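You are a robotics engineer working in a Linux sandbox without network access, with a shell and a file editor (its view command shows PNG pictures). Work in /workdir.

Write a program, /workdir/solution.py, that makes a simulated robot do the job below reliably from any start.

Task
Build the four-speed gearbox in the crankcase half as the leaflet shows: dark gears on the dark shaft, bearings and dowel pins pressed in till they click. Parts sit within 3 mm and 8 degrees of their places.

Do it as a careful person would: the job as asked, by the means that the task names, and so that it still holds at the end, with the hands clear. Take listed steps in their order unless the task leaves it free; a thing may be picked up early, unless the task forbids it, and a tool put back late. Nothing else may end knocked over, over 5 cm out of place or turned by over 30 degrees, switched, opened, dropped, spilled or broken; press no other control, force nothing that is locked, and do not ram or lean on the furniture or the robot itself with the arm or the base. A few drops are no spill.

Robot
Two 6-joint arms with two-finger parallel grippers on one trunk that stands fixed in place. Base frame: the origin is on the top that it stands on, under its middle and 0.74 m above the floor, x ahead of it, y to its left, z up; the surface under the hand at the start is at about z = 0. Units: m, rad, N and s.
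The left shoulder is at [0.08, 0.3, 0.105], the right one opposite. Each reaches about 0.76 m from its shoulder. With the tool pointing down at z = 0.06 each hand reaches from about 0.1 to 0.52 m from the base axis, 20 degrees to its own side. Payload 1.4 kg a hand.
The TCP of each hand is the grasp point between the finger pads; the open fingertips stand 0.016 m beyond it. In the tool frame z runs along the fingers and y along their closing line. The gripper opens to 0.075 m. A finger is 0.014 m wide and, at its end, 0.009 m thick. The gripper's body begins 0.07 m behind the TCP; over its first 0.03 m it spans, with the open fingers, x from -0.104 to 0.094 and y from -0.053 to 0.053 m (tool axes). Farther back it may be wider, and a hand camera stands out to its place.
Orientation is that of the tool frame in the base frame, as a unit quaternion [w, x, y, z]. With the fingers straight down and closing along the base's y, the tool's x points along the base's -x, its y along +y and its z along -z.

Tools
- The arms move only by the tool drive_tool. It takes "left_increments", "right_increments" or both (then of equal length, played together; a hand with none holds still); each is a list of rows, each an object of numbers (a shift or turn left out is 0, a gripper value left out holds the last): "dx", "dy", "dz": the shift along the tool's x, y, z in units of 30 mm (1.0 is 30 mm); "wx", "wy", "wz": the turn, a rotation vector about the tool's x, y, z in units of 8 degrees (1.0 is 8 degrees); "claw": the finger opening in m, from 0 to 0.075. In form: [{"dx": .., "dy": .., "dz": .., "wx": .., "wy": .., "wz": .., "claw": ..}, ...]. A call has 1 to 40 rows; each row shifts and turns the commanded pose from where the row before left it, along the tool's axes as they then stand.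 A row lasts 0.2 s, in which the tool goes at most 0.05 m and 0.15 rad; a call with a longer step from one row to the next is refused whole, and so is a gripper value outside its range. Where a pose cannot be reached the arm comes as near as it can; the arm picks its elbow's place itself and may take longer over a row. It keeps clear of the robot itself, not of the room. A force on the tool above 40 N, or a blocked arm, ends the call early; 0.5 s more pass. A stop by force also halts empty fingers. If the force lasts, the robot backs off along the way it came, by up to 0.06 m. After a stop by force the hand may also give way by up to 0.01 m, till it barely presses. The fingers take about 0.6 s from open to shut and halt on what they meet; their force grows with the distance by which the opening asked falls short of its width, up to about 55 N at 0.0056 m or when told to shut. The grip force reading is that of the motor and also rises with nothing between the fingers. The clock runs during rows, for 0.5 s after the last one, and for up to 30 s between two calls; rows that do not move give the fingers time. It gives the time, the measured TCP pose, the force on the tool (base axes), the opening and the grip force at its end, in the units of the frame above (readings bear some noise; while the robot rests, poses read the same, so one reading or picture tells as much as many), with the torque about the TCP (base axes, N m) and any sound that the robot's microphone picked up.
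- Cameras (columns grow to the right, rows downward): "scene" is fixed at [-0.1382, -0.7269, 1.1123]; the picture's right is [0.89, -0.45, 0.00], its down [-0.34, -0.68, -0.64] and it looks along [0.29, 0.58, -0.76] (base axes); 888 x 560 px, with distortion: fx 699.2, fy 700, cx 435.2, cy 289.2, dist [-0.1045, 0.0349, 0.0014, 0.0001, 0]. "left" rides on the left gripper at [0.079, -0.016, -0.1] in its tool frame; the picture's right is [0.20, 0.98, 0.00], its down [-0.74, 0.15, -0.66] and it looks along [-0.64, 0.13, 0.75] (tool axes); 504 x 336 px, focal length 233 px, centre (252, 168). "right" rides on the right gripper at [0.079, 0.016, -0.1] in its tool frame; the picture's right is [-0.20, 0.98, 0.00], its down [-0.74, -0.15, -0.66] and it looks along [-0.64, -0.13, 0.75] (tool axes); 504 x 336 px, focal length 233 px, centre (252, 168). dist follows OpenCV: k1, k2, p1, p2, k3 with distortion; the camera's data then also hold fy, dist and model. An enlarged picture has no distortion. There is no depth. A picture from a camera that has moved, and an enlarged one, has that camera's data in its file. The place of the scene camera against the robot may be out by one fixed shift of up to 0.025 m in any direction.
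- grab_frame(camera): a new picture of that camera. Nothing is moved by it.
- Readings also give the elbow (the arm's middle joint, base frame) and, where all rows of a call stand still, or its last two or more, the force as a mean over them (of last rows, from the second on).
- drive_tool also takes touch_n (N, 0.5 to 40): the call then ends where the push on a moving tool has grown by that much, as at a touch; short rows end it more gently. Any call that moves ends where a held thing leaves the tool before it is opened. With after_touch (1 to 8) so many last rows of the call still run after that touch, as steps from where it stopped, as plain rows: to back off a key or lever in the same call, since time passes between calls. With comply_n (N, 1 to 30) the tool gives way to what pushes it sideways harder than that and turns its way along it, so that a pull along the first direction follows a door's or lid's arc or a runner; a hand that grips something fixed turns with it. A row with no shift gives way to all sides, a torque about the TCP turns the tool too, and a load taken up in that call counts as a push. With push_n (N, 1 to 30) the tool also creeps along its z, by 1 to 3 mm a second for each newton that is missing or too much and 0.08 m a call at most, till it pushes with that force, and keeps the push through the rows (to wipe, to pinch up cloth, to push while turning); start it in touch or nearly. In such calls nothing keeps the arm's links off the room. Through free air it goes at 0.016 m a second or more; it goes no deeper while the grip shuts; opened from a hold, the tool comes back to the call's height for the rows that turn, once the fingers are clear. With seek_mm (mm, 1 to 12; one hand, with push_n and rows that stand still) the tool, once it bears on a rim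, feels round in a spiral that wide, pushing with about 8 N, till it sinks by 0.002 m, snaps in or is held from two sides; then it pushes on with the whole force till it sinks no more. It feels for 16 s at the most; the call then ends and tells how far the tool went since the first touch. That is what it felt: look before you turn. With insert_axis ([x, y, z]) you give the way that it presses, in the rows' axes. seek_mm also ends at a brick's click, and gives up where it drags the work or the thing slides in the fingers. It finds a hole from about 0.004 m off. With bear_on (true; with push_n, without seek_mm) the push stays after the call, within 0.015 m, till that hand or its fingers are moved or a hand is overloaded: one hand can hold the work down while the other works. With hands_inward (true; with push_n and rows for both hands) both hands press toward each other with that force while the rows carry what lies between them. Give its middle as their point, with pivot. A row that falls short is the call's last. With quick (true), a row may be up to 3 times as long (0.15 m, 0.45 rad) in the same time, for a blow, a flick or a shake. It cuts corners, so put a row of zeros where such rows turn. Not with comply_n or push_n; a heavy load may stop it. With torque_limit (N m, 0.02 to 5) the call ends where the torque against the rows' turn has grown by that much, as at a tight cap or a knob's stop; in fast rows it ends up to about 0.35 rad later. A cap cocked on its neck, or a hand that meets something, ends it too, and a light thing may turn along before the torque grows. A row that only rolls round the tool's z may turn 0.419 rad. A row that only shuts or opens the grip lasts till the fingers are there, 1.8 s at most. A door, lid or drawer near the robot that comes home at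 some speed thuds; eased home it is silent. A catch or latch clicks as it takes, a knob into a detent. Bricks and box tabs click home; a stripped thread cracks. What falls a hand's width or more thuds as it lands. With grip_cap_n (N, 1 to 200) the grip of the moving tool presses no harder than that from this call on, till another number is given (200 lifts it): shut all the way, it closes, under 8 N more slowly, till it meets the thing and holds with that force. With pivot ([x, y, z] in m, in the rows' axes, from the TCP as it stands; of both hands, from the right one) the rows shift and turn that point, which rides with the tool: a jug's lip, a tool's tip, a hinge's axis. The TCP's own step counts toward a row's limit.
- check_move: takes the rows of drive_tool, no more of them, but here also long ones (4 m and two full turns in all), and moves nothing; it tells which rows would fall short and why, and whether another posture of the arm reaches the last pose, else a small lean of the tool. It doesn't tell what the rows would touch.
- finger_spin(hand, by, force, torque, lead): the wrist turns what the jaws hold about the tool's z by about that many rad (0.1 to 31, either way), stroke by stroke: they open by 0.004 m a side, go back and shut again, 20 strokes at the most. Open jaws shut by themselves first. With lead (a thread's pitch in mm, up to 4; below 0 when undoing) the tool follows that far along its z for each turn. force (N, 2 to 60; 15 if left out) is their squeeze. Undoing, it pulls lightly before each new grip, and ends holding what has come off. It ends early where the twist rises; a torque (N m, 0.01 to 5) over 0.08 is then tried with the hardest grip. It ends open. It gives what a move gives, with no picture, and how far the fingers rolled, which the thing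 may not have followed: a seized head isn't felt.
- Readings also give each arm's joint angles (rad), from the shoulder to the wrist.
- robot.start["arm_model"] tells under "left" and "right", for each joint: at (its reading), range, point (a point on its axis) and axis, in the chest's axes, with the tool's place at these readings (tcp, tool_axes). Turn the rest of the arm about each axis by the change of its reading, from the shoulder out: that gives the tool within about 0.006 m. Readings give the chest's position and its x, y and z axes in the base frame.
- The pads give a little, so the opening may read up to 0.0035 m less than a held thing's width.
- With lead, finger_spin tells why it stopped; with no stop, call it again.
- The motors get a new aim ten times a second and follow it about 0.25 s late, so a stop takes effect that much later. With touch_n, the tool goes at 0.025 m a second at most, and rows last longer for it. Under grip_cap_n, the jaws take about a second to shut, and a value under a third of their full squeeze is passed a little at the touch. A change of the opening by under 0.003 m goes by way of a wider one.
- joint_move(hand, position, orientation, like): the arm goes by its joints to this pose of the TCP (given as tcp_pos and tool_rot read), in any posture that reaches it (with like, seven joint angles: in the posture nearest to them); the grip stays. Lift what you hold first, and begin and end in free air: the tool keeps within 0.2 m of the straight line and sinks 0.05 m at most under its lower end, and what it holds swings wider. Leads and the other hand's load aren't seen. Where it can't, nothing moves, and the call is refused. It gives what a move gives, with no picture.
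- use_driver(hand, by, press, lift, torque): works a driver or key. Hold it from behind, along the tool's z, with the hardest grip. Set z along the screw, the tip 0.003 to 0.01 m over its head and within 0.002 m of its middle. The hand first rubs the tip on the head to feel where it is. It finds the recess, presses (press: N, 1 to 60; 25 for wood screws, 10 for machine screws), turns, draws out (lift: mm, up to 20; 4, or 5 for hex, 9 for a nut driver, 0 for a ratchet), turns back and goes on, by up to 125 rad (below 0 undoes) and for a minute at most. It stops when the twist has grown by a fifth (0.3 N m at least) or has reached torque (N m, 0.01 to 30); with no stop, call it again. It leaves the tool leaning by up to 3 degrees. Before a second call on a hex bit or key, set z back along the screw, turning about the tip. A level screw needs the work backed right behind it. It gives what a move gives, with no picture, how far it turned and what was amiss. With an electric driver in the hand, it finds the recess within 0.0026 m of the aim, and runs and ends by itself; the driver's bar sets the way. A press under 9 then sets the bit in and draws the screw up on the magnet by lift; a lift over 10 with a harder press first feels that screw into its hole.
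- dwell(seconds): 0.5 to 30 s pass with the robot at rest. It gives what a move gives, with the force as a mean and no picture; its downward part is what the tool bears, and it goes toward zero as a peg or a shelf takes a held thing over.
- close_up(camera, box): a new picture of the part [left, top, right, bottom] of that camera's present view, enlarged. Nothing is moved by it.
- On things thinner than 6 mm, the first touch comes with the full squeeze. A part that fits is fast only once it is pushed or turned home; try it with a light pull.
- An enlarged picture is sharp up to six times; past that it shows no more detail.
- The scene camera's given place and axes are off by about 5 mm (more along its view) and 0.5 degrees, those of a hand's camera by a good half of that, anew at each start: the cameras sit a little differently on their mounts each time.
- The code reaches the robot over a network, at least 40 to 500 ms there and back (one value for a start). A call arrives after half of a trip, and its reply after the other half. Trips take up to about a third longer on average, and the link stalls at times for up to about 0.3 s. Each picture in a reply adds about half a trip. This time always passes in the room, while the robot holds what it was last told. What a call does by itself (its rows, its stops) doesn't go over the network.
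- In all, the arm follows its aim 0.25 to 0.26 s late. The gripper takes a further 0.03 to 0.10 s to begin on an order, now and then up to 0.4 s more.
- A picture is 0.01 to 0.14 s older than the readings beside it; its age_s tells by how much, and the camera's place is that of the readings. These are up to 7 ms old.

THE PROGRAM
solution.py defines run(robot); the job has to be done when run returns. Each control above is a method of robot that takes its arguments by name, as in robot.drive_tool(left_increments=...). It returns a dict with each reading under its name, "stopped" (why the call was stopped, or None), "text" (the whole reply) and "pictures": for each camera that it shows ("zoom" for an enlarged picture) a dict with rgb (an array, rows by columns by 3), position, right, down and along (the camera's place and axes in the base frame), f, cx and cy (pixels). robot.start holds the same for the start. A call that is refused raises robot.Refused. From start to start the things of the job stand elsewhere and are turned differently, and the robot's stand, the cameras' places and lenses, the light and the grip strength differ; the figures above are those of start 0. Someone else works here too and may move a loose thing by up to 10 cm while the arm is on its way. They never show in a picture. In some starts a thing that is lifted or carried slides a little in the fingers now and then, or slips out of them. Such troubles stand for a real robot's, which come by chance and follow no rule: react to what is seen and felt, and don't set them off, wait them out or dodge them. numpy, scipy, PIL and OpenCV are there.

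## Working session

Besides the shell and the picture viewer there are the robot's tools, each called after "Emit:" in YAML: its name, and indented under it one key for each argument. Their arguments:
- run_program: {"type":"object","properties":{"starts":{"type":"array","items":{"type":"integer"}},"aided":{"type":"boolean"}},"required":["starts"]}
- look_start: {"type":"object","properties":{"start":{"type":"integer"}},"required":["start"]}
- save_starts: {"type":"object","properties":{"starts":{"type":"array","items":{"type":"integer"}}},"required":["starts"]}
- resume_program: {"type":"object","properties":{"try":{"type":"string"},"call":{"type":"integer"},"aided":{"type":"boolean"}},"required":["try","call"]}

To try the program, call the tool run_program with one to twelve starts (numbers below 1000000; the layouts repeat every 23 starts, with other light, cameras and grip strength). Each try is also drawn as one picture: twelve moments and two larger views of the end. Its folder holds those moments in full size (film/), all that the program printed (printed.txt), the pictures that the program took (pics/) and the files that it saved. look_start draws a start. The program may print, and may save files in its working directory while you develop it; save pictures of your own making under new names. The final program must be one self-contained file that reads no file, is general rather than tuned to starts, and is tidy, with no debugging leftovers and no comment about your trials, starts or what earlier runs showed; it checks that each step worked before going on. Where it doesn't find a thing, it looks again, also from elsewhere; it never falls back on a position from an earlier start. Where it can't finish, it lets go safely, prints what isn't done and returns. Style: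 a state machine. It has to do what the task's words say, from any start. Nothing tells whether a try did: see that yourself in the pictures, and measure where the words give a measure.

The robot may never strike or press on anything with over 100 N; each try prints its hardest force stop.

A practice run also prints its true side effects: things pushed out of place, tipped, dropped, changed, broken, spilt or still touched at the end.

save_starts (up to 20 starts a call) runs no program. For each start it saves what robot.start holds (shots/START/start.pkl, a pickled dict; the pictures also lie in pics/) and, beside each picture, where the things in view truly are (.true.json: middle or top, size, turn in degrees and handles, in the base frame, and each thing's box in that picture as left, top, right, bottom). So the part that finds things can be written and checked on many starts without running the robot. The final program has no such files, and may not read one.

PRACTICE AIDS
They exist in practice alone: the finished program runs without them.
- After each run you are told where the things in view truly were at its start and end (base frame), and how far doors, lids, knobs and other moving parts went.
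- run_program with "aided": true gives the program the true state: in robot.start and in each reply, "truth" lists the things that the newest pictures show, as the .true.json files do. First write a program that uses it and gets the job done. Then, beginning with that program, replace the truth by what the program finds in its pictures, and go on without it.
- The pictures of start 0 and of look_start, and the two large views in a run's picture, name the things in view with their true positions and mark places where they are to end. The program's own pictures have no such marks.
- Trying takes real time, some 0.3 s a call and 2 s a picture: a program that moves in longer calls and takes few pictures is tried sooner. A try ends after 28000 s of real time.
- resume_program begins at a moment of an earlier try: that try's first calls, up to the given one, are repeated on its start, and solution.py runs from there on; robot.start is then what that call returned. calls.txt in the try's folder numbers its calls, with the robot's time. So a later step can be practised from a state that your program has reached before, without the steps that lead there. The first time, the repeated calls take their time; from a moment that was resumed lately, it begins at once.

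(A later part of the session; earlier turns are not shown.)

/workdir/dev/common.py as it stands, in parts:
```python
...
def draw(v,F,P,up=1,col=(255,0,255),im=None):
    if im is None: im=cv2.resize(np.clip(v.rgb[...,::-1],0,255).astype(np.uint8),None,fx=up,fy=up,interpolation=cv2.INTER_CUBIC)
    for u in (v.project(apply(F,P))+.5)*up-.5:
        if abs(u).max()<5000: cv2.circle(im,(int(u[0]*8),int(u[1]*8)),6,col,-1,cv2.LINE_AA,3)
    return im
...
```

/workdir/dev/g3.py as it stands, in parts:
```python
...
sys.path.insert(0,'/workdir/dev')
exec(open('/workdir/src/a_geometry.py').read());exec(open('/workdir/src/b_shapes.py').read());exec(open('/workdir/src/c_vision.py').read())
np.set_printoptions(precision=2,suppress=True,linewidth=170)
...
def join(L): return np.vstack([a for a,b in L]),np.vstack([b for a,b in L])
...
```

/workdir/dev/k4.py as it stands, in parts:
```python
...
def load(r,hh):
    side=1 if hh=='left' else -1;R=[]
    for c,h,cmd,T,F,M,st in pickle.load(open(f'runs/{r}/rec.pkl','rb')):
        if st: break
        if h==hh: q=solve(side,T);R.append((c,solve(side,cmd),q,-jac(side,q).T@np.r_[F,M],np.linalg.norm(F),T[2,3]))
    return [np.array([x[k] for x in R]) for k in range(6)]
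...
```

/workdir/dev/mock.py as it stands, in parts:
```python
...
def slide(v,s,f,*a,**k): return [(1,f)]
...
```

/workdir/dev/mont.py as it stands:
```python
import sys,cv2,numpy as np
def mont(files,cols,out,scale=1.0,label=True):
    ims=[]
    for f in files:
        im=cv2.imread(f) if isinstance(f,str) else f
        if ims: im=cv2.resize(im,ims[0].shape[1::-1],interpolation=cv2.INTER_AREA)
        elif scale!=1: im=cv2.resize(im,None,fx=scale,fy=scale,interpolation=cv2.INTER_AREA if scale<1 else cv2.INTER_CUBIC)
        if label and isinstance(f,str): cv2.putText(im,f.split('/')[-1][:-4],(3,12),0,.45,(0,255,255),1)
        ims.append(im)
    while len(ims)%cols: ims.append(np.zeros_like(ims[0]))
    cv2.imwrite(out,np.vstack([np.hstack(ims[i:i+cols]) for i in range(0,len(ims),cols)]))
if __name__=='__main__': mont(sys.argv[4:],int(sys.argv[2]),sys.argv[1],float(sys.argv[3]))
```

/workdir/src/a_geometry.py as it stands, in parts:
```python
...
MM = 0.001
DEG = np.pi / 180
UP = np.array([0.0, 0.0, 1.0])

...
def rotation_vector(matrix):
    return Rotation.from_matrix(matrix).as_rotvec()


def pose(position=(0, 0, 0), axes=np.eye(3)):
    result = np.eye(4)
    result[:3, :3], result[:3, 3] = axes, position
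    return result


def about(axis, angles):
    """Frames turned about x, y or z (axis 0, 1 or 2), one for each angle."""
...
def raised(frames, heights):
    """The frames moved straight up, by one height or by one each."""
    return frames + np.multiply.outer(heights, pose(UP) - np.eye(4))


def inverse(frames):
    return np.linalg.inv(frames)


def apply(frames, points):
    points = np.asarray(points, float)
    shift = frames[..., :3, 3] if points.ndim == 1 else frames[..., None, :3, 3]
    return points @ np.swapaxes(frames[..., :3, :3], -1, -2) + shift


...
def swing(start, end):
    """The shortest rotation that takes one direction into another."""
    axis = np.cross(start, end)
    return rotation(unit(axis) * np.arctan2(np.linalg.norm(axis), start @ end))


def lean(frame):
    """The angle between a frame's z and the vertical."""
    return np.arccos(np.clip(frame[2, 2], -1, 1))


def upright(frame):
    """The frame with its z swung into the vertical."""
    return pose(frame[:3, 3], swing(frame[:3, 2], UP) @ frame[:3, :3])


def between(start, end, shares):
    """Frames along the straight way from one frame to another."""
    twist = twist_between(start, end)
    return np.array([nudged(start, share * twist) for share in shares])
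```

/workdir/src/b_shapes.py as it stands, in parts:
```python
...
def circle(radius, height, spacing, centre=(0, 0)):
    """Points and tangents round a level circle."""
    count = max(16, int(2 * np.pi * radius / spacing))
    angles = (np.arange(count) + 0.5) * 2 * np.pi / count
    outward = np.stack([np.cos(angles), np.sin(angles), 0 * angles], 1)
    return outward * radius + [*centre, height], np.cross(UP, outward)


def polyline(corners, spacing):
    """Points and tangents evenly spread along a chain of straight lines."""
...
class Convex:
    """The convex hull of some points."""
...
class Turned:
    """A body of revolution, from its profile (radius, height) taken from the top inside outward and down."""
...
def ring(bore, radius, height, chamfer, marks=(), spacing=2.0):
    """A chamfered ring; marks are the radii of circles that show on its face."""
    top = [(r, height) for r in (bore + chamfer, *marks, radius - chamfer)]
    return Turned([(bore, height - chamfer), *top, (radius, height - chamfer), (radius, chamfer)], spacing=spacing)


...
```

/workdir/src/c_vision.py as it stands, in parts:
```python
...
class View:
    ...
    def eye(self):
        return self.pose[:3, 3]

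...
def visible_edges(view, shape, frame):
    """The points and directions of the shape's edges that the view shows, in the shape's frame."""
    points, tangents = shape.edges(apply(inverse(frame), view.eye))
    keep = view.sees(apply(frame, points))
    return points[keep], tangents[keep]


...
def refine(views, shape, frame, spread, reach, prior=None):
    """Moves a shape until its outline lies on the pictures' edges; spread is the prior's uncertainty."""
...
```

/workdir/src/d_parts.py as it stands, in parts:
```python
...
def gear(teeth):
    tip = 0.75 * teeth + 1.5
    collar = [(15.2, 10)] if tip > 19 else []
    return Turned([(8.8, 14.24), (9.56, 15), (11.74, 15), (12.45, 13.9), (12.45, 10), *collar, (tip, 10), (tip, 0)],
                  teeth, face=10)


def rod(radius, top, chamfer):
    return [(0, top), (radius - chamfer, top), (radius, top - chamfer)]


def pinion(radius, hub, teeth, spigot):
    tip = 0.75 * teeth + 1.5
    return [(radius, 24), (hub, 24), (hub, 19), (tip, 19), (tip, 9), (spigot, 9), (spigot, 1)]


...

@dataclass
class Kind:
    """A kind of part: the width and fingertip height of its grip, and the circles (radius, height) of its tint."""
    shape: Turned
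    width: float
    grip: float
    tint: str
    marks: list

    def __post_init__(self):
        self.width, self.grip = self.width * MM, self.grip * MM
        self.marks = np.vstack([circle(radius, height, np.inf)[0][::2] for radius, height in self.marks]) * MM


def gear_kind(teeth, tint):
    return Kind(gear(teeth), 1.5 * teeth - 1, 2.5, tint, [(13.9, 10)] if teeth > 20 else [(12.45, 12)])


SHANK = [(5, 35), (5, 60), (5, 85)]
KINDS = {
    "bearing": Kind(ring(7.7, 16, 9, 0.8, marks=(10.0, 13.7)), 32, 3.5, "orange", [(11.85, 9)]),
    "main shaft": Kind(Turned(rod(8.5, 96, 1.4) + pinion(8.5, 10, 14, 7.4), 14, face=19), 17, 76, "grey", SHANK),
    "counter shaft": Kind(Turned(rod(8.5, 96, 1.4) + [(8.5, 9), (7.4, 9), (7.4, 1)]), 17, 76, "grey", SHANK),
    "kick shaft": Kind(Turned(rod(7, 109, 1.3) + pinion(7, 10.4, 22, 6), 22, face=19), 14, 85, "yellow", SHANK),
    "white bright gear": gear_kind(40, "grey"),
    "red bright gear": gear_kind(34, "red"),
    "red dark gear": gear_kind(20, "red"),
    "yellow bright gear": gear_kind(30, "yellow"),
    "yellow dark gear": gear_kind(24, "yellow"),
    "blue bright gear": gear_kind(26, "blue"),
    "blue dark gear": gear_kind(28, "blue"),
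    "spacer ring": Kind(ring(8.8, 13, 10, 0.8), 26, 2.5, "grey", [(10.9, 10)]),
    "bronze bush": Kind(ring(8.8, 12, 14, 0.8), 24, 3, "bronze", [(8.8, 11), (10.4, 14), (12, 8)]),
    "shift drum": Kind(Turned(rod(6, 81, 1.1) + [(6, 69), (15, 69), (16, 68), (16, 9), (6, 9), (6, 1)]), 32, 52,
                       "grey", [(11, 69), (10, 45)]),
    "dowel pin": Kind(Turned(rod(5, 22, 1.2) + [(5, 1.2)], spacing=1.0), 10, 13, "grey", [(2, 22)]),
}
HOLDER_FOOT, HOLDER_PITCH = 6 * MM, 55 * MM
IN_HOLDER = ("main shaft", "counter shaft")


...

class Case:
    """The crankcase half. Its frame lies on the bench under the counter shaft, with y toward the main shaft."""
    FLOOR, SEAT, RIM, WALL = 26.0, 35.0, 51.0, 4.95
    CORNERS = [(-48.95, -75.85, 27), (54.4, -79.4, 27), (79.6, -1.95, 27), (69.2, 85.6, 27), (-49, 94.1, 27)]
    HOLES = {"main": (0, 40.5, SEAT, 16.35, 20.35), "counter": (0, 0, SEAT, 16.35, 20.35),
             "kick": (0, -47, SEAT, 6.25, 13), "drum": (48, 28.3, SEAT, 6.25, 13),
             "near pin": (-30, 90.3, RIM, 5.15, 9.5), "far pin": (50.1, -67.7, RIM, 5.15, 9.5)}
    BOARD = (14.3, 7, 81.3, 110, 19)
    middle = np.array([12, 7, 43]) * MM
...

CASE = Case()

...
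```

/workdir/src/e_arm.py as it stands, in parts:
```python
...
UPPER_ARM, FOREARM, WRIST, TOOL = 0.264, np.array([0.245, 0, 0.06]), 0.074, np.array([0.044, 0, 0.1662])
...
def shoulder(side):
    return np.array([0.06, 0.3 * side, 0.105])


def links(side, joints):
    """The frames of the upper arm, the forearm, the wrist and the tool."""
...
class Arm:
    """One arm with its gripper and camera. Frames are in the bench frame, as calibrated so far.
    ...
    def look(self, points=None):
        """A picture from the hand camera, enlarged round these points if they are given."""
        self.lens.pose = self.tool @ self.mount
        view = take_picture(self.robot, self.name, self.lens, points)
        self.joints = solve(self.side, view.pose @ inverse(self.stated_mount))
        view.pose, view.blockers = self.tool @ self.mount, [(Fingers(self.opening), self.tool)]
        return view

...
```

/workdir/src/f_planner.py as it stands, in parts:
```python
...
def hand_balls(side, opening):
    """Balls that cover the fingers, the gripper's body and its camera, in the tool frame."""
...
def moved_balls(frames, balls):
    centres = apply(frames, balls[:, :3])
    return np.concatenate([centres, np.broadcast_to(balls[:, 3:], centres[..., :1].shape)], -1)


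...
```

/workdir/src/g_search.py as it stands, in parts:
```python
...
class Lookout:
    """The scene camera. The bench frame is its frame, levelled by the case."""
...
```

```bash
cd /workdir; cat dev/x10.py dev/st.py dev/common.py dev/mock.py dev/probe1.py; ls runs shots
```

```text
from common import *
import re,collections
data,park=pickle.load(open('/workdir/runs/013_start2/probe.pkl','rb'))
c=collections.Counter(re.sub(r'[-\d.]+','N',d[3]['text'])[:330] for d in data)
for k,v in c.most_common(8): print(v,repr(k))
print([d[3] for d in data if 'short' in d[3]['text']][0])
from common import *
def load_state(run,n,start=None):
    st=int(run.split('start')[1])%23 if start is None else start
    class R: start=pickle.load(open(f'/workdir/shots/{st if st<12 else 0}/start.pkl','rb'))
    job=Job(R());d=pickle.load(open(f'/workdir/runs/{run}/state{n:02d}.pkl','rb'))
    for a,s in zip(job.arms,d['arms']):
        c=a.calibration;c.values,c.covariance,c.learnt_at,a.mount=s['values'],s['covariance'],s['learnt_at'],s['mount']
    b=job.bench;b.case,b.card,b.holder=d['case'],d['card'],d['holder'];b.loose=[Part(*p) for p in d['loose']];b.built=[Part(*p) for p in d['built']]
    job.steps=job.steps[n:];job.lookout.whole.pose=d['scene'];return job

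def pic_of(run,call):
    calls=[l.split() for l in open(f'/workdir/runs/{run}/calls.txt') if l.strip()]
    shots=[int(c[0]) for c in calls if c[-1] in('close_up','grab_frame')]
    files=sorted(f[:-4] for f in glob.glob(f'/workdir/runs/{run}/pics/*.png') if not f.split('/')[-1].startswith('000'))
    return files[shots.index(call)]
def hand_view(job,run,call,arm,opening=None):
    """the view of that call, in the bench frame by the state's calibration"""
    v=loadv(pic_of(run,call));a=next(x for x in job.arms if x.name==arm);job.arm=a
    d=pickle.load(open(f'/workdir/runs/{run}/state00.pkl','rb'))['arms'][job.arms.index(a)]
    a.joints=solve(a.side,v.pose@inverse(d['stated']));v.pose=a.tool@a.mount
    if opening is not None: a.opening=opening;v.blockers=[(Fingers(opening),a.tool)]
    return v
import sys,pickle,json,glob,time
sys.path.insert(0,'/workdir/dev')
for _f in sorted(glob.glob('/workdir/src/*.py')): exec(compile(open(_f).read(),_f,'exec'))
np.set_printoptions(precision=2,suppress=True,linewidth=170)
from mont import mont
def loadp(path):
    j=json.load(open(path+'.json'));j['rgb']=cv2.imread(path+'.png')[...,::-1].copy();return j
def loadv(path): return View(loadp(path))
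def draw(v,F,P,up=1,col=(255,0,255),im=None):
    if im is None: im=cv2.resize(np.clip(v.rgb[...,::-1],0,255).astype(np.uint8),None,fx=up,fy=up,interpolation=cv2.INTER_CUBIC)
    for u in (v.project(apply(F,P))+.5)*up-.5:
        if abs(u).max()<5000: cv2.circle(im,(int(u[0]*8),int(u[1]*8)),6,col,-1,cv2.LINE_AA,3)
    return im
TRUE={'shaft bearing':'bearing','dark main shaft':'main shaft','bright counter shaft':'counter shaft','kick starter shaft':'kick shaft','white-ringed bright gear':'white bright gear',
'red-ringed bright gear':'red bright gear','red-ringed dark gear':'red dark gear','yellow-ringed bright gear':'yellow bright gear','yellow-ringed dark gear':'yellow dark gear',
'blue-ringed bright gear':'blue bright gear','blue-ringed dark gear':'blue dark gear','spacer ring':'spacer ring','bronze bush':'bronze bush','shift drum':'shift drum','dowel pin':'dowel pin'}
"""Offline logic test: perfect arm, perfect vision."""
import os,sys,glob,json,pickle
i=int(sys.argv[1]);os.makedirs(f'/tmp/mock{i}',exist_ok=True);os.chdir(f'/tmp/mock{i}')
for _f in sorted(glob.glob('/workdir/src/*.py')): exec(compile(open(_f).read(),_f,'exec'))
start=pickle.load(open(f'/workdir/shots/{i}/start.pkl','rb'));cases=pickle.load(open('/workdir/dev/cases.pkl','rb'))
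def _fit(v,shape,frame,*a,**k): return Fit(frame.copy(),.9,400,np.diag([1e8]*3+[1e5]*3))
locate=refine=_fit
def slide(v,s,f,*a,**k): return [(1,f)]
VERBOSE=0;STOP_AFTER=0
exec(compile(open('/workdir/dev/hooks.py').read(),'hooks','exec'))
def overlay(*a): pass
things={}
for f in glob.glob(f'/workdir/shots/{i}/pics/*.true.json'):
    for t in json.load(open(f))['things']: things[t['name'],tuple(t['centre'])]=t
for f in glob.glob(f'/workdir/runs/005_start{i}/known.json'):
    for t in json.load(open(f)): things[t['name'],tuple(t['centre'])]=t
P=[Part(TRUE.get(t['name'],t['name']),pose([*t['centre'][:2],t['foot_top_z'][0]]),100,10 if 'main' in t['name'] else 50) for t in things.values() if TRUE.get(t['name'],t['name']) in KINDS]
rng=np.random.default_rng(i);C=pose([*cases[i][:2,3],0])
for n in KINDS:
    while sum(p.name==n for p in P)<sum(s.kind==n for s in leaflet_steps()):
        x=np.array([rng.uniform(.12,C[0,3]+.13),C[1,3]+rng.uniform(-.4,.4)])
        if min(np.linalg.norm(p.place-x) for p in P)>.06 and abs(x-C[:2,3]).max()>.14 and np.hypot(x[0]-.06,abs(x[1])-.3)>.13 and abs(x-[C[0,3]+.08,C[1,3]-.28]).max()>.13: P.append(Part(n,pose([*x,0]),100))
def fc(s): s.bench.case=C;return True
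def fk(s): s.bench.card=C@pose([.157 if i==2 else .185,0,0])
Lookout.find_case=fc;Lookout.find_card=fk;detect=lambda v,g,names:[p for p in P if p.name in names]
DB=np.array([5,19,15,14,11,10])*1e-3
class Robot:
    class Refused(Exception): pass
    def __init__(s):
        s.start=start;s.t=0;s.T={};s.w={h:.075 for h in('left','right')};s.mount={};s.q={}
        for h in s.w:
            w,x,y,z=start[h+'_tool_rot'];s.T[h]=pose(start[h+'_tcp_pos'],Rotation.from_quat([x,y,z,w]).as_matrix());s.mount[h]=inverse(s.T[h])@View(start['pictures'][h]).pose
            s.q[h]=solve(1 if h=='left' else -1,s.T[h])
    def real(s,h): return links(1 if h=='left' else -1,s.q[h])[-1]
    def drive_tool(s,**k):
        for h in s.w:
            rows=k.get(h+'_increments',[]);assert len(rows)<=40
            for r in rows:
                t=np.array([r.get(a,0) for a in("dx","dy","dz","wx","wy","wz")])*np.repeat([.03,8*DEG],3)
                assert np.linalg.norm(t[:3])<=.05 and np.linalg.norm(t[3:])<=.15
                s.T[h]=nudged(s.T[h],t);s.t+=.2;q=solve(1 if h=='left' else -1,s.T[h])
                if joint_room(q)<-.03: L('  MOCK limit',q)
                s.q[h]=np.clip(s.q[h],q-DB,q+DB)
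                if 'claw' in r:
                    j=_now['job'];s.w[h]=max(r['claw'],j.plan.part.kind.width if len(rows)==1 and j.plan else 0)
        s.t+=.5;rep=dict(**({'heard':'snap'} if len(rows)==4 or len(k.get('left_increments',[]))==4 else {}),time_s=s.t,stopped=None,text='',pictures={})
        for h in s.w:
            T=s.real(h);x,y,z,w=Rotation.from_matrix(T[:3,:3]).as_quat()
            rep.update({h+'_tcp_pos':T[:3,3],h+'_tool_rot':[w,x,y,z],h+'_gripper_width':s.w[h],h+'_wrist_force':[0,0,0],h+'_wrist_torque':[0,0,0],h+'_grasp_force':0})
        return rep
    def grab_frame(s,camera,box=None):
        p=dict(start['pictures'][camera]);s.t+=.4
        if camera!='scene':
            T=s.real(camera)@s.mount[camera];p.update(position=T[:3,3],right=T[:3,0],down=T[:3,1],along=T[:3,2])
        return dict(pictures={camera:p,'zoom':p},stopped=None)
    close_up=grab_frame
run(Robot())

def run(robot):
    job = Job(Spy(robot)); 
    for arm in job.arms: arm.follow(paced(arm, [arm.joints, aloft(arm, arm.tool, 0.15, 1.0)]))
    job.park(-0.6)
    rng = np.random.default_rng(0); data = []; shown = 0
    def rows_to(arm, frames):
        rows = []; cur = arm.commanded
        for f in frames:
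            t = twist_between(cur, f) / np.repeat([0.03, 8 * DEG], 3); cur = f
            rows.append(dict(zip(("dx", "dy", "dz", "wx", "wy", "wz"), map(float, t))))
        return rows
    holds = standing_holds(KINDS["bronze bush"])
    while len(data) < 420:
        arm = job.arms[len(data) % 2]; which = len(data) // 2 % 3
        c = [shoulder(arm.side), shoulder(-arm.side), np.zeros(3)][which] * [1, 1, 0]
        a = rng.uniform(-1.3, 1.3); p = c + rng.uniform(0.09, 0.23) * np.array([np.cos(a), np.sin(a), 0]) + rng.choice([0, 0, 0.05]) * UP
        f = pose(p) @ about(2, rng.uniform(-np.pi, np.pi)) @ inverse(holds[rng.integers(len(holds))])
        q = solve(arm.side, f)
        if joint_room(q) < 0.03 or p[0] < 0.09: continue
        up = aloft(arm, f, 0.15, 1.0)
        qs = np.vstack([np.linspace(arm.joints, up, 5)[1:], np.linspace(up, q, 3)[1:]])
        r = robot.check_move(**{arm.name + "_increments": rows_to(arm, links(arm.side, qs)[-1])})
        data.append((arm.side, which, qs, {k: v for k, v in r.items() if k not in ("pictures", "truth")}))
    pickle.dump((data, [a.joints for a in job.arms]), open("probe.pkl", "wb"))
    arm = job.arms[0]
    for k in range(6):
        f = pose([0.3 + 0.03 * k, 0.3 - 0.02 * k, 0.13]) @ about(2, 0.2 * k) @ about(1, -0.2) @ DOWN
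        if k % 2: f = raised(links(1, arm.joints)[-1], 0.0)
        x, y, z, w = Rotation.from_matrix(f[:3, :3]).as_quat()
        r = job.robot.joint_move(hand="left", position=f[:3, 3].tolist(), orientation=[w, x, y, z]); arm.note(r); arm.commanded = f
        L("joint_move", mm(arm.aim - arm.joints))
        for d in (-0.03, 0.03):
            goal = raised(arm.tool, d); arm.line(goal); L("  line", mm(arm.joints - arm.joints_for(goal)), mm(arm.aim - arm.joints))
runs:
002_start0
003_start0
004_start0
005_start0
005_start10
005_start11
005_start2
005_start4
005_start9
006_start0
006_start4
007_start0
007_start2
008_start0
008_start2
009_start0
009_start2
010_start0
010_start2
010_start4
011_start0
011_start1
012_start0
012_start1
012_start2
012_start3
012_start4
012_start6
013_start2

shots:
0
1
10
11
2
3
4
5
6
7
8
9
```

View /workdir/start0/pics/000_scene.png

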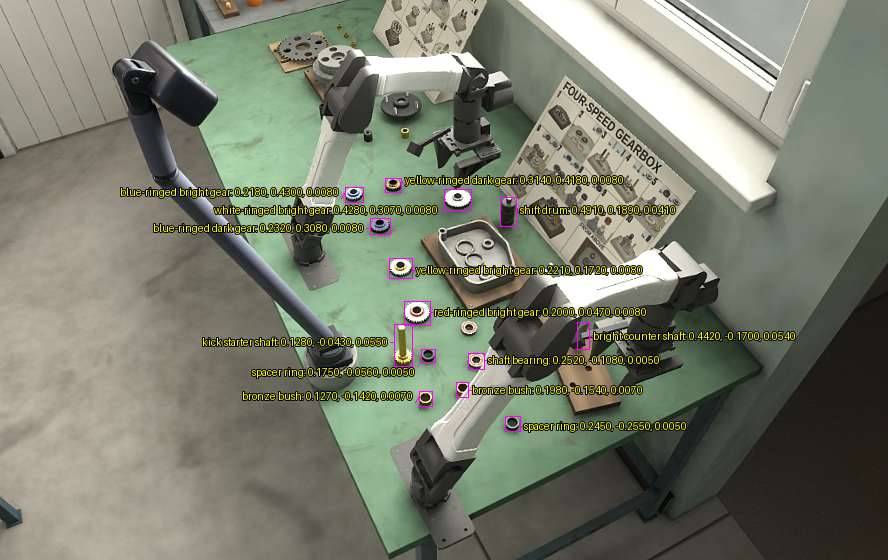

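```bash
cd /workdir/dev; cat > x11.py <<'E'
from common import *
import re
data,park=pickle.load(open('/workdir/runs/013_start2/probe.pkl','rb'))
rows=[]
for side,which,qs,r in data:
    t=r['text'];ok='every row' in t
    m=re.findall(r'row (\d+)',t);why='ok' if ok else 'body' if "robot's body" in t else 'other' if 'other arm' in t else 'joint' if 'joint' in t else 'else'
    f=links(side,qs[-1])[-1];B=moved_balls(f,hand_balls(side,.075))
    c=[shoulder(side),shoulder(-side),np.zeros(3)][which]
    d=np.hypot(*(B[:,:2]-c[:2]).T)-B[:,3]
    i=np.argmin(d)
    rows.append((which,why,m[:3],d[i],B[i,2],np.hypot(*(f[:2,3]-c[:2])),re.findall(r'short by ([\d.]+)',t)[:2]))
for w in range(3):
    R=sorted([r for r in rows if r[0]==w],key=lambda r:r[3])
    print('which',w,len(R))
    print(' '.join(f"{r[3]*1000:.0f}/{r[4]*1000:.0f}{'' if r[1]=='ok' else r[1][0].upper()+r[2][0]}" for r in R))
print([d[3]['text'] for d in data if 'other arm' in d[3]['text']][0])
E
python3 x11.py
```

```text
which 0 140
-15/178J1 -8/98B5 -3/124J2 -0/194B5 3/138B5 10/178J2 12/88B5 13/181B6 13/81J2 18/116B5 18/83J2 19/88B5 20/107B5 21/128J2 22/83B4 23/148B6 24/178B5 24/130J2 25/138B6 26/184J2 28/131B6 29/86J2 31/124B6 33/198B6 33/65J1 34/138B4 35/98B5 36/62B5 38/86B4 39/88B6 40/58B5 40/194 40/97B5 41/86B4 43/135J4 45/86J3 45/86B4 46/116B6 46/157 47/116B6 48/178B6 49/107B6 49/138B6 49/96J2 50/184B6 52/87J2 52/122B5 53/166 56/116B6 57/68B6 58/136B6 58/68B6 58/97B6 58/68B6 58/107B6 59/78B6 59/85B6 60/122B6 60/128B5 60/87B6 62/78B6 64/86B6 64/86B6 67/174 67/68 68/127 68/98 69/84 69/104B6 69/157 70/134B6 70/85 73/181 74/188 76/77 76/116 78/6 78/122 78/181 79/148 81/157 81/107 81/148 81/99 82/98 83/131 84/90 85/83J4 86/198 88/82 88/86B6 88/138 88/99 90/181 94/148 95/75 99/148 99/78 99/124 101/118 102/118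 102/86 102/166 103/194 104/174 106/109 106/58 107/86 109/181 109/133 112/138J4 112/94 113/86 114/115 115/157 116/132 117/109 121/81 124/78 124/115 131/82 131/86 132/148 135/116 137/148 139/98 142/136 145/138 149/131 149/80 152/136 154/72 154/124 154/86 155/150 156/86 159/148 166/148 166/136 173/86
which 1 140
21/132O4 28/116O4 30/89O4 33/78O5 33/132O5 36/180O6 40/129O5 42/59O5 43/127O4 43/116O6 43/122O4 44/83O4 44/68O6 45/130O6 45/132O6 46/78O4 47/101O4 48/94O6 49/89O5 51/127B6 51/182O4 51/81O6 55/122B6 56/132O6 60/78O4 61/198 62/98 64/116 64/83 65/65O6 65/79O4 66/122 66/86 67/118 70/182B6 70/194 70/132B6 70/81 72/82B6 74/86B6 74/127B6 75/81B6 75/130 77/184B6 79/116 80/115 81/86B6 81/134B6 84/94 84/86 86/135 86/88 90/65 90/94B6 91/122 92/134 93/100 93/116 94/88 96/188 98/118 98/160 99/94 100/228 100/94 100/144 101/77 102/122 102/72 103/127 103/160 105/72 105/118 105/172 106/131 106/94 108/138 108/130 108/128 109/103 110/182 110/127B6 111/72 112/128 113/127 113/180 114/110 115/124 116/127 116/72 116/85 118/68 118/136 118/116 118/134 118/177 119/194 119/180 122/188 123/140 124/68 125/127 125/160 126/157 126/116 126/86 128/130 132/94 133/132 133/86 133/116 135/149 135/130 136/182B6 136/134 136/116 139/79 139/81 139/134 140/110 141/99 142/152 142/84 142/107 145/75 146/134 149/177 149/98 149/85 150/177 151/144 154/84 154/130 155/168 155/88 155/132 156/86 157/83 158/132 166/148
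which 2 140
-7/107B5 -6/178B6 -5/234B4 -4/129B6 -4/235B6 -2/155B6 4/77B6 8/114B5 18/77B6 22/131 23/116B6 26/103 29/122 30/75B6 30/174 30/109 30/77 32/239 32/110 32/144 34/98 34/185 36/68J4 40/99 40/127 41/148 41/116 41/148 41/127 42/136 42/86 43/98 43/58B6 44/131 44/144 47/68B6 50/180 51/163 53/138 56/118 57/234 59/122 60/136 61/130 61/144 62/124 63/136 64/110B6 66/122 66/124 67/144 68/58 69/130B6 70/138 71/58 71/116 72/124 73/127 75/132 75/194 76/94 78/131B6 78/108 79/144 79/144 79/59 79/131 81/83 81/136 81/86 82/65 84/134 85/138 85/93B6 87/188 87/184 88/138 94/86 94/157 94/80B6 94/132 94/59 95/86 95/86 96/113 97/198 98/86O4 99/162 99/157O4 100/87 102/110 105/177 105/86 105/86 105/77 105/86 106/131 106/131 106/138 109/88 110/148 111/116 112/122B6 112/86 113/144B5 113/136 114/132 117/88 120/135 121/131 123/107 123/144 124/138 125/98 126/122B6 127/74 128/130B6 129/95 131/110 132/116B6 133/148 137/75 139/128 143/136 143/77 148/86 149/124 150/132 151/100B6 151/88 152/130B5 153/144 154/138 155/132B5 155/130B6 159/144 161/127 162/84 165/86 175/86
left hand would fall short: row 6 (row 6: the arm would meet the other arm; short by 0.055 m and 0.052 rad; no clear posture reaches the last pose from here; it does with the tool turned by [-0.192, -0.07, 0.157] rad about the base axes)
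```

```bash
cd /workdir/dev; cat > x11.py <<'E'
from common import *
import re
data,park=pickle.load(open('/workdir/runs/013_start2/probe.pkl','rb'))
def seg(B,a,b):
    t=np.clip((B[:,:3]-a)@(b-a)/((b-a)@(b-a)),0,1);return (np.linalg.norm(B[:,:3]-a-t[:,None]*(b-a),axis=1)-B[:,3])
R=[]
for side,which,qs,r in data:
    t=r['text'];ok='every row' in t
    m=re.findall(r'row (\d+)',t);why='ok' if ok else 'body' if "robot's body" in t else 'other' if 'other arm' in t else 'joint' if 'joint' in t else 'else'
    up,fo,wr,f=links(side,qs[-1]);B=moved_balls(f,hand_balls(side,.075))
    own=seg(B,shoulder(side)*[1,1,0],shoulder(side)).min();oth=seg(B,shoulder(-side)*[1,1,0],shoulder(-side)).min();pole=seg(B,np.zeros(3),UP*.4).min()
    ua=seg(B,up[:3,3],fo[:3,3]).min()
    ou,of,_,_=links(-side,park[0]);oua=seg(B,ou[:3,3],of[:3,3]).min()
    wp=np.array([[*apply(wr,WRIST*UP),0],[*wr[:3,3],0]])
    wua=seg(wp,up[:3,3],fo[:3,3]).min();wou=seg(np.array([[*(s*fo[:3,3]+(1-s)*wp[0,:3]),0] for s in np.linspace(0,1,6)]),ou[:3,3],of[:3,3]).min()
    R.append((why,m[:1],own,oth,pole,ua,oua,wua,wou,qs[-1],re.findall(r'short by ([\d.]+)',t)[-1:]))
def show(r): print(r[0],r[1],np.round(np.array(r[2:9])*1000).astype(int),r[9].round(2),r[10])
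print('own oth pole ua oua wua wou')
for r in R:
    if r[0] in('body','other') and r[2]>.07 and r[3]>.068 and r[4]>.035: show(r)
X=np.array([r[2:9] for r in R if r[0]=='ok'])
print((np.sort(X,0)[:12]*1000).round().T)
print(np.array([r[9] for r in R if r[0]=='ok']).max(0),np.array([r[9] for r in R if r[0]=='ok']).min(0))
E
python3 x11.py
```

```text
own oth pole ua oua wua wou
body ['6'] [221 198  47 206 200 226 337] [ 1.4   0.09  2.27  0.15  1.37 -0.26] ['0.006']
body ['6'] [ 74 572 304  59 583 102 517] [-0.41 -0.91  2.84  0.73  2.15  0.81] ['0.007']
body ['6'] [264 220  43 227 219 233 326] [1.38 0.12 2.2  0.32 2.03 0.68] ['0.005']
body ['6'] [353  90 128 259  68 252 221] [ 1.38  0.49  1.53  0.48  1.4  -0.22] ['0.004']
other ['4'] [357  71  73 260  48 252 196] [1.53 0.48 1.55 0.46 1.66 0.11] ['0.011']
body ['6'] [397  90 115 233  87 252 167] [1.38 0.84 1.04 1.05 1.72 0.59] ['0.006']
body ['6'] [356  86 133 267  83 252 228] [ 1.4   0.52  1.71  0.26  1.21 -0.43] ['0.057']
body ['6'] [420  72 134 237  76 252 145] [1.47 0.79 1.14 0.98 1.94 0.99] ['0.032']
body ['6'] [335  75  55 265  76 252 227] [1.51 0.45 1.8  0.24 1.71 0.17] ['0.056']
body ['6'] [ 88 364  78  71 373 158 425] [ 1.47 -0.38  2.56  0.96  1.57 -1.29] ['0.038']
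body ['6'] [363  94  85 229 109 252 157] [ 1.53  0.67  1.33  1.12  1.49 -1.34] ['0.02']
body ['6'] [ 74 408 121  55 393 164 502] [ 0.72 -0.53  2.45  1.24  1.48  1.41] ['0.006']
body ['6'] [384  92  74 253  76 252 194] [1.62 0.46 1.56 0.67 2.17 0.86] ['0.007']
body ['6'] [362  81 150 177  86 252 146] [ 1.4   0.96  0.84  1.34  1.57 -0.54] ['0.005']
body ['6'] [ 89 377 128  73 378 138 495] [ 0.95 -0.59  2.68  0.79  1.03 -1.11] ['0.019']
body ['6'] [354  90  94 226 104 252 157] [ 1.51  0.7   1.32  1.16  1.65 -1.18] ['0.01']
body ['6'] [418  74 150 217  77 252 164] [1.36 0.93 0.9  1.31 1.48 1.48] ['0.051']
body ['6'] [323  77  64 260  80 252 218] [1.46 0.48 1.69 0.45 1.64 0.11] ['0.033']
body ['6'] [408  75 150 227  84 252 141] [1.46 0.82 1.06 1.15 1.91 1.27] ['0.027']
[[ 65.  65.  67.  68.  69.  70.  71.  72.  73.  76.  76.  77.]
 [ 62.  64.  65.  66.  68.  68.  70.  73.  79.  80.  80.  84.]
 [ 22.  22.  26.  29.  30.  30.  30.  32.  32.  32.  34.  34.]
 [ 47.  52.  53.  53.  54.  54.  57.  57.  57.  59.  59.  60.]
 [ 63.  66.  67.  69.  69.  69.  70.  70.  72.  73.  74.  76.]
 [138. 139. 144. 145. 145. 150. 151. 153. 153. 153. 153. 156.]
 [119. 131. 132. 143. 144. 155. 158. 162. 164. 165. 165. 166.]]
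[1.6  1.06 2.75 1.49 2.3  2.02] [-1.43 -0.77  0.62  0.07  0.84 -2.03]
```

```bash
cd /workdir; cp -r src src_old
python3 - <<'E'
import re
def sub(path, old, new, count=1):
    s=open(path).read(); assert old in s, (path, old); open(path,'w').write(s.replace(old,new,count))
sub('src/a_geometry.py','''def between(start''','''def squared(frame, side):
    """The frame spun about its z till its y points as nearly as it can along a direction."""
    x, y = side @ frame[:3, :2]
    return frame @ about(2, np.arctan2(-x, y))


def heading(vector):
    return np.arctan2(vector[1], vector[0])


def between(start''')
sub('src/a_geometry.py','UP = np.array([0.0, 0.0, 1.0])','AHEAD, LEFT, UP = np.eye(3)')
s=open('src/d_parts.py').read()
a=s.index('@dataclass\nclass Kind');b=s.index('class Case:')
s=s[:a]+'''@dataclass
class Kind:
    """A kind of part: the width and fingertip height of its grip, the circles (radius, height) that show its tint,
    and the tint of its flank. Its weight and how it lies when it has fallen over follow from its shape."""
    shape: Turned
    width: float
    grip: float
    tint: str
    marks: list
    flank: str = "grey"

    def __post_init__(self):
        self.width, self.grip = self.width * MM, self.grip * MM
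        self.marks = np.vstack([circle(radius, height, np.inf)[0][::2] for radius, height in self.marks]) * MM
        self.tall = self.shape.height > 2 * self.shape.radius
        radii, lows, highs = np.array(self.shape.drums).T
        volumes = np.pi * (radii ** 2 - self.shape.profile[0, 0] ** 2) * (highs - lows)
        self.weight = min(STEEL * volumes.sum(), 3.0)
        balance, angles = np.average((lows + highs) / 2, weights=volumes), np.arange(80, 100, 0.25) * DEG
        radii, heights = self.shape.profile.T
        levels = (np.outer(np.sin(angles), radii) + np.outer(np.cos(angles), balance - heights)).max(1)
        self.lying = pose(levels.min() * UP) @ about(1, angles[np.argmin(levels)]) @ pose(-balance * UP)


def gear_kind(teeth, tint):
    return Kind(gear(teeth), 1.5 * teeth - 1, 2.5, tint, [(13.9, 10)] if teeth > 20 else [(12.45, 12)])


STEEL = 77e3
SHANK = [(5, 35), (5, 60), (5, 85)]
KINDS = {
    "bearing": Kind(ring(7.7, 16, 9, 0.8, marks=(10.0, 13.7)), 32, 4.3, "orange", [(11.85, 9)]),
    "main shaft": Kind(Turned(rod(8.5, 96, 1.4) + pinion(8.5, 10, 14, 7.4), 14, face=19), 17, 76, "grey", SHANK),
    "counter shaft": Kind(Turned(rod(8.5, 96, 1.4) + [(8.5, 9), (7.4, 9), (7.4, 1)]), 17, 76, "grey", SHANK),
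    "kick shaft": Kind(Turned(rod(7, 109, 1.3) + pinion(7, 10.4, 22, 6), 22, face=19), 14, 85, "yellow", SHANK,
                       "yellow"),
    "white bright gear": gear_kind(40, "grey"),
    "red bright gear": gear_kind(34, "red"),
    "red dark gear": gear_kind(20, "red"),
    "yellow bright gear": gear_kind(30, "yellow"),
    "yellow dark gear": gear_kind(24, "yellow"),
    "blue bright gear": gear_kind(26, "blue"),
    "blue dark gear": gear_kind(28, "blue"),
    "spacer ring": Kind(ring(8.8, 13, 10, 0.8), 26, 2.5, "grey", [(10.9, 10)]),
    "bronze bush": Kind(ring(8.8, 12, 14, 0.8), 24, 3, "bronze", [(8.8, 11), (10.4, 14), (12, 8)], "bronze"),
    "shift drum": Kind(Turned(rod(6, 81, 1.1) + [(6, 69), (15, 69), (16, 68), (16, 9), (6, 9), (6, 1)]), 32, 52,
                       "grey", [(11, 69), (10, 45)]),
    "dowel pin": Kind(Turned(rod(5, 22, 1.2) + [(5, 1.2)], spacing=1.0), 10, 13, "grey", [(2, 22)]),
}
HOLDER_FOOT, HOLDER_PITCH = 6 * MM, 55 * MM
IN_HOLDER = ("main shaft", "counter shaft")


def stands(frame):
    return lean(frame) < 45 * DEG


@dataclass(eq=False)
class Part:
    """A part where it was last seen, and how much speaks for it."""
    name: str
    frame: np.ndarray
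    evidence: float = 0.0
    brightness: float = 0.0

    @property
    def kind(self):
        return KINDS[self.name]

    @property
    def shape(self):
        return self.kind.shape

    @property
    def standing(self):
        return stands(self.frame)

    @property
    def place(self):
        return apply(self.frame, self.shape.middle) * [1, 1, 0]

    @property
    def seat(self):
        """The part's frame, whichever way the part is spun about its axis."""
        return squared(self.frame, LEFT if self.standing else np.cross(UP, self.frame[:3, 2]))

    def resting(self, frame):
        """The pose nearest to a frame in which the part rests, at the height at which it stood."""
        axis, grip = frame[:3, 2], self.kind.grip * UP
        rest = pose(self.frame[2, 3] * UP) if stands(frame) else about(2, heading(axis)) @ self.kind.lying
        return pose(rest[:3, 3] + (apply(frame, grip) - apply(rest, grip)) * [1, 1, 0],
                    swing(axis, rest[:3, 2]) @ frame[:3, :3])


class Card:
    """The leaflet's card. Its frame lies on the bench in the middle of its foot, and it leans back along x."""
    WIDTH, DEPTH, HEIGHT = 420, 149, 257
    middle = np.array([DEPTH, 0, HEIGHT]) / 2 * MM
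    grain, teeth = 2 * MM, 0

    def __init__(self):
        corners = np.array([(0, -0.5, 0), (0, 0.5, 0), (1, 0.5, 1), (1, -0.5, 1), (0, -0.5, 0)])
        corners = corners * [self.DEPTH, self.WIDTH, self.HEIGHT]
        self.outline = polyline(corners * MM, 6 * MM)
        self.hides = Convex(np.vstack([corners, corners * [1, 1, 0]])).hides

    def edges(self, eye):
        return self.outline


'''+s[b:]
s=s.replace('CASE = Case()','CASE, CARD = Case(), Card()')
open('src/d_parts.py','w').write(s)
E
cd dev; cat > x12.py <<'E'
from common import *
for n,k in KINDS.items(): print(n,round(k.weight,2),np.degrees(lean(k.lying)).round(1),(k.lying[:3,3]*1000).round(1),k.tall)
cases=pickle.load(open('cases.pkl','rb'));ims=[]
def find_card(view,case):
    starts=[pose(case[:3,3]+[x,y,0]) for x in (0.14,0.175,0.21) for y in np.arange(-0.06,0.07,0.03)]
    hits=sorted((h for f in starts for h in slide(view,CARD,f,0.025,2,level=True)),key=lambda h:-h[0])
    fits=[refine([view],CARD,f,[0.02,0.02,3*MM,0.4*DEG,0.7*DEG,2*DEG],4) for _,f in hits[:8]]
    return sorted(fits,key=lambda f:-f.quality)
for i in range(12):
    class R: start=pickle.load(open(f'/workdir/shots/{i}/start.pkl','rb'))
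    R.grab_frame=lambda s,camera:dict(pictures={camera:R.start['pictures'][camera]})
    r=R();arms=[Arm(r,'left'),Arm(r,'right')];lk=Lookout(r,arms,None);v=lk.look()
    f=refine([v],CASE,cases[i],Lookout.CASE_SPREAD,4);case=upright(raised(f.frame,-f.frame[2,3]));v.pose=case@inverse(f.frame)@v.pose
    t=time.time();F=find_card(v,case)
    print(i,f'{time.time()-t:.1f}s',' | '.join(f"{g.quality:.2f} n{g.count} {((g.frame-case)[:3,3]*1000).round()}" for g in F[:4]),np.degrees(rotation_vector(F[0].frame[:3,:3])).round(1))
    ims.append(cv2.resize(draw(v,F[0].frame,visible_edges(v,CARD,F[0].frame)[0]),None,fx=.5,fy=.5,interpolation=cv2.INTER_AREA))
cv2.imwrite('a.png',np.vstack([np.hstack(ims[k:k+3]) for k in range(0,12,3)]))
E
python3 x12.py; python3 -c "
import pickle;print([k for k in pickle.load(open('/workdir/shots/0/start.pkl','rb'))])"
```

```text
bearing 0.35 90.0 [-4.5  0.  16. ] False
main shaft 1.81 92.5 [-44.8   0.   12.8] True
counter shaft 1.6 90.0 [-48.7   0.    8.5] True
kick shaft 1.98 97.0 [-39.9   0.   20.2] True
white bright gear 2.29 90.0 [-5.2  0.  31.5] False
red bright gear 1.65 90.0 [-5.3  0.  27. ] False
red dark gear 0.54 90.0 [-5.9  0.  16.5] False
yellow bright gear 1.28 90.0 [-5.4  0.  24. ] False
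yellow dark gear 0.81 90.0 [-5.6  0.  19.5] False
blue bright gear 0.95 90.0 [-5.5  0.  21. ] False
blue dark gear 1.11 90.0 [-5.5  0.  22.5] False
spacer ring 0.19 90.0 [-5.  0. 13.] False
bronze bush 0.2 90.0 [-7.  0. 12.] False
shift drum 3.0 90.0 [-38.8   0.   16. ] True
dowel pin 0.12 90.0 [-11.   0.   5.] True
0 0.7s 0.73 n227 [183.  -4.   5.] | 0.73 n227 [184.  -3.   5.] | 0.73 n227 [184.  -3.   5.] | 0.73 n227 [184.  -3.   5.] [0.1 0.7 1.5]
1 0.7s 0.80 n239 [208.  -7.   1.] | 0.79 n239 [198. -10.   0.] | 0.79 n239 [198. -10.   0.] | 0.79 n239 [198. -10.   0.] [ 0.8 -0.4  1.8]
2 0.7s 0.76 n239 [169.  44.  -3.] | 0.75 n239 [157.  58.  -1.] | 0.75 n239 [157.  58.  -1.] | 0.75 n239 [157.  58.  -1.] [ 0.4  0.1 -0.6]
3 0.8s 0.83 n239 [211. -22.   1.] | 0.83 n239 [211. -21.   1.] | 0.80 n239 [201. -17.  -0.] | 0.80 n239 [201. -17.  -0.] [-0.5 -0.3 -0.8]
4 0.7s 0.82 n231 [184. -10.   7.] | 0.82 n231 [184. -10.   7.] | 0.82 n231 [184. -10.   7.] | 0.79 n231 [185. -10.   7.] [ 0.1  1.  -1.3]
5 0.6s 0.92 n239 [191.  -5.  10.] | 0.92 n239 [191.  -5.  10.] | 0.91 n239 [191.  -5.  10.] | 0.91 n239 [191.  -5.  10.] [-0.   0.6 -0.8]
6 0.6s 0.80 n239 [204.  -2.   2.] | 0.79 n239 [203.  -2.   2.] | 0.79 n239 [203.  -2.   2.] | 0.77 n239 [195.   3.   1.] [-0.6 -0.3  0.7]
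7 0.6s 0.91 n239 [184.   8.   8.] | 0.91 n239 [184.   8.   8.] | 0.91 n239 [184.   8.   8.] | 0.91 n239 [184.   8.   8.] [-0.   1.2 -0. ]
8 0.5s 0.91 n239 [183.   0.   9.] | 0.79 n239 [187.  -4.  -1.] | 0.79 n239 [187.  -4.  -1.] | 0.79 n239 [187.  -4.  -1.] [ 0.2  0.8 -0.4]
9 0.6s 0.75 n193 [206.  24.  -1.] | 0.74 n194 [207.  24.  -1.] | 0.70 n193 [193.  12.   4.] | 0.69 n192 [194.  14.   1.] [ 0.5 -0.   1. ]
10 0.7s 0.79 n239 [190.  19.   0.] | 0.79 n239 [190.  19.   1.] | 0.79 n239 [190.  19.   0.] | 0.68 n239 [191.  12.  -3.] [-0.1 -0.4 -1.5]
11 0.6s 0.93 n219 [191.  15.   3.] | 0.93 n219 [191.  15.   3.] | 0.93 n219 [191.  15.   3.] | 0.93 n219 [191.  15.   3.] [-0.   1.  -0.2]
['stopped', 'text', 'time_s', 'left_tcp_pos', 'left_tool_rot', 'left_wrist_force', 'left_wrist_torque', 'left_gripper_width', 'left_grasp_force', 'left_joint angles', 'left_elbow', 'right_tcp_pos', 'right_tool_rot', 'right_wrist_force', 'right_wrist_torque', 'right_gripper_width', 'right_grasp_force', 'right_joint angles', 'right_elbow', 'chest position', 'chest axes', 'pictures', 'arm_model']
```

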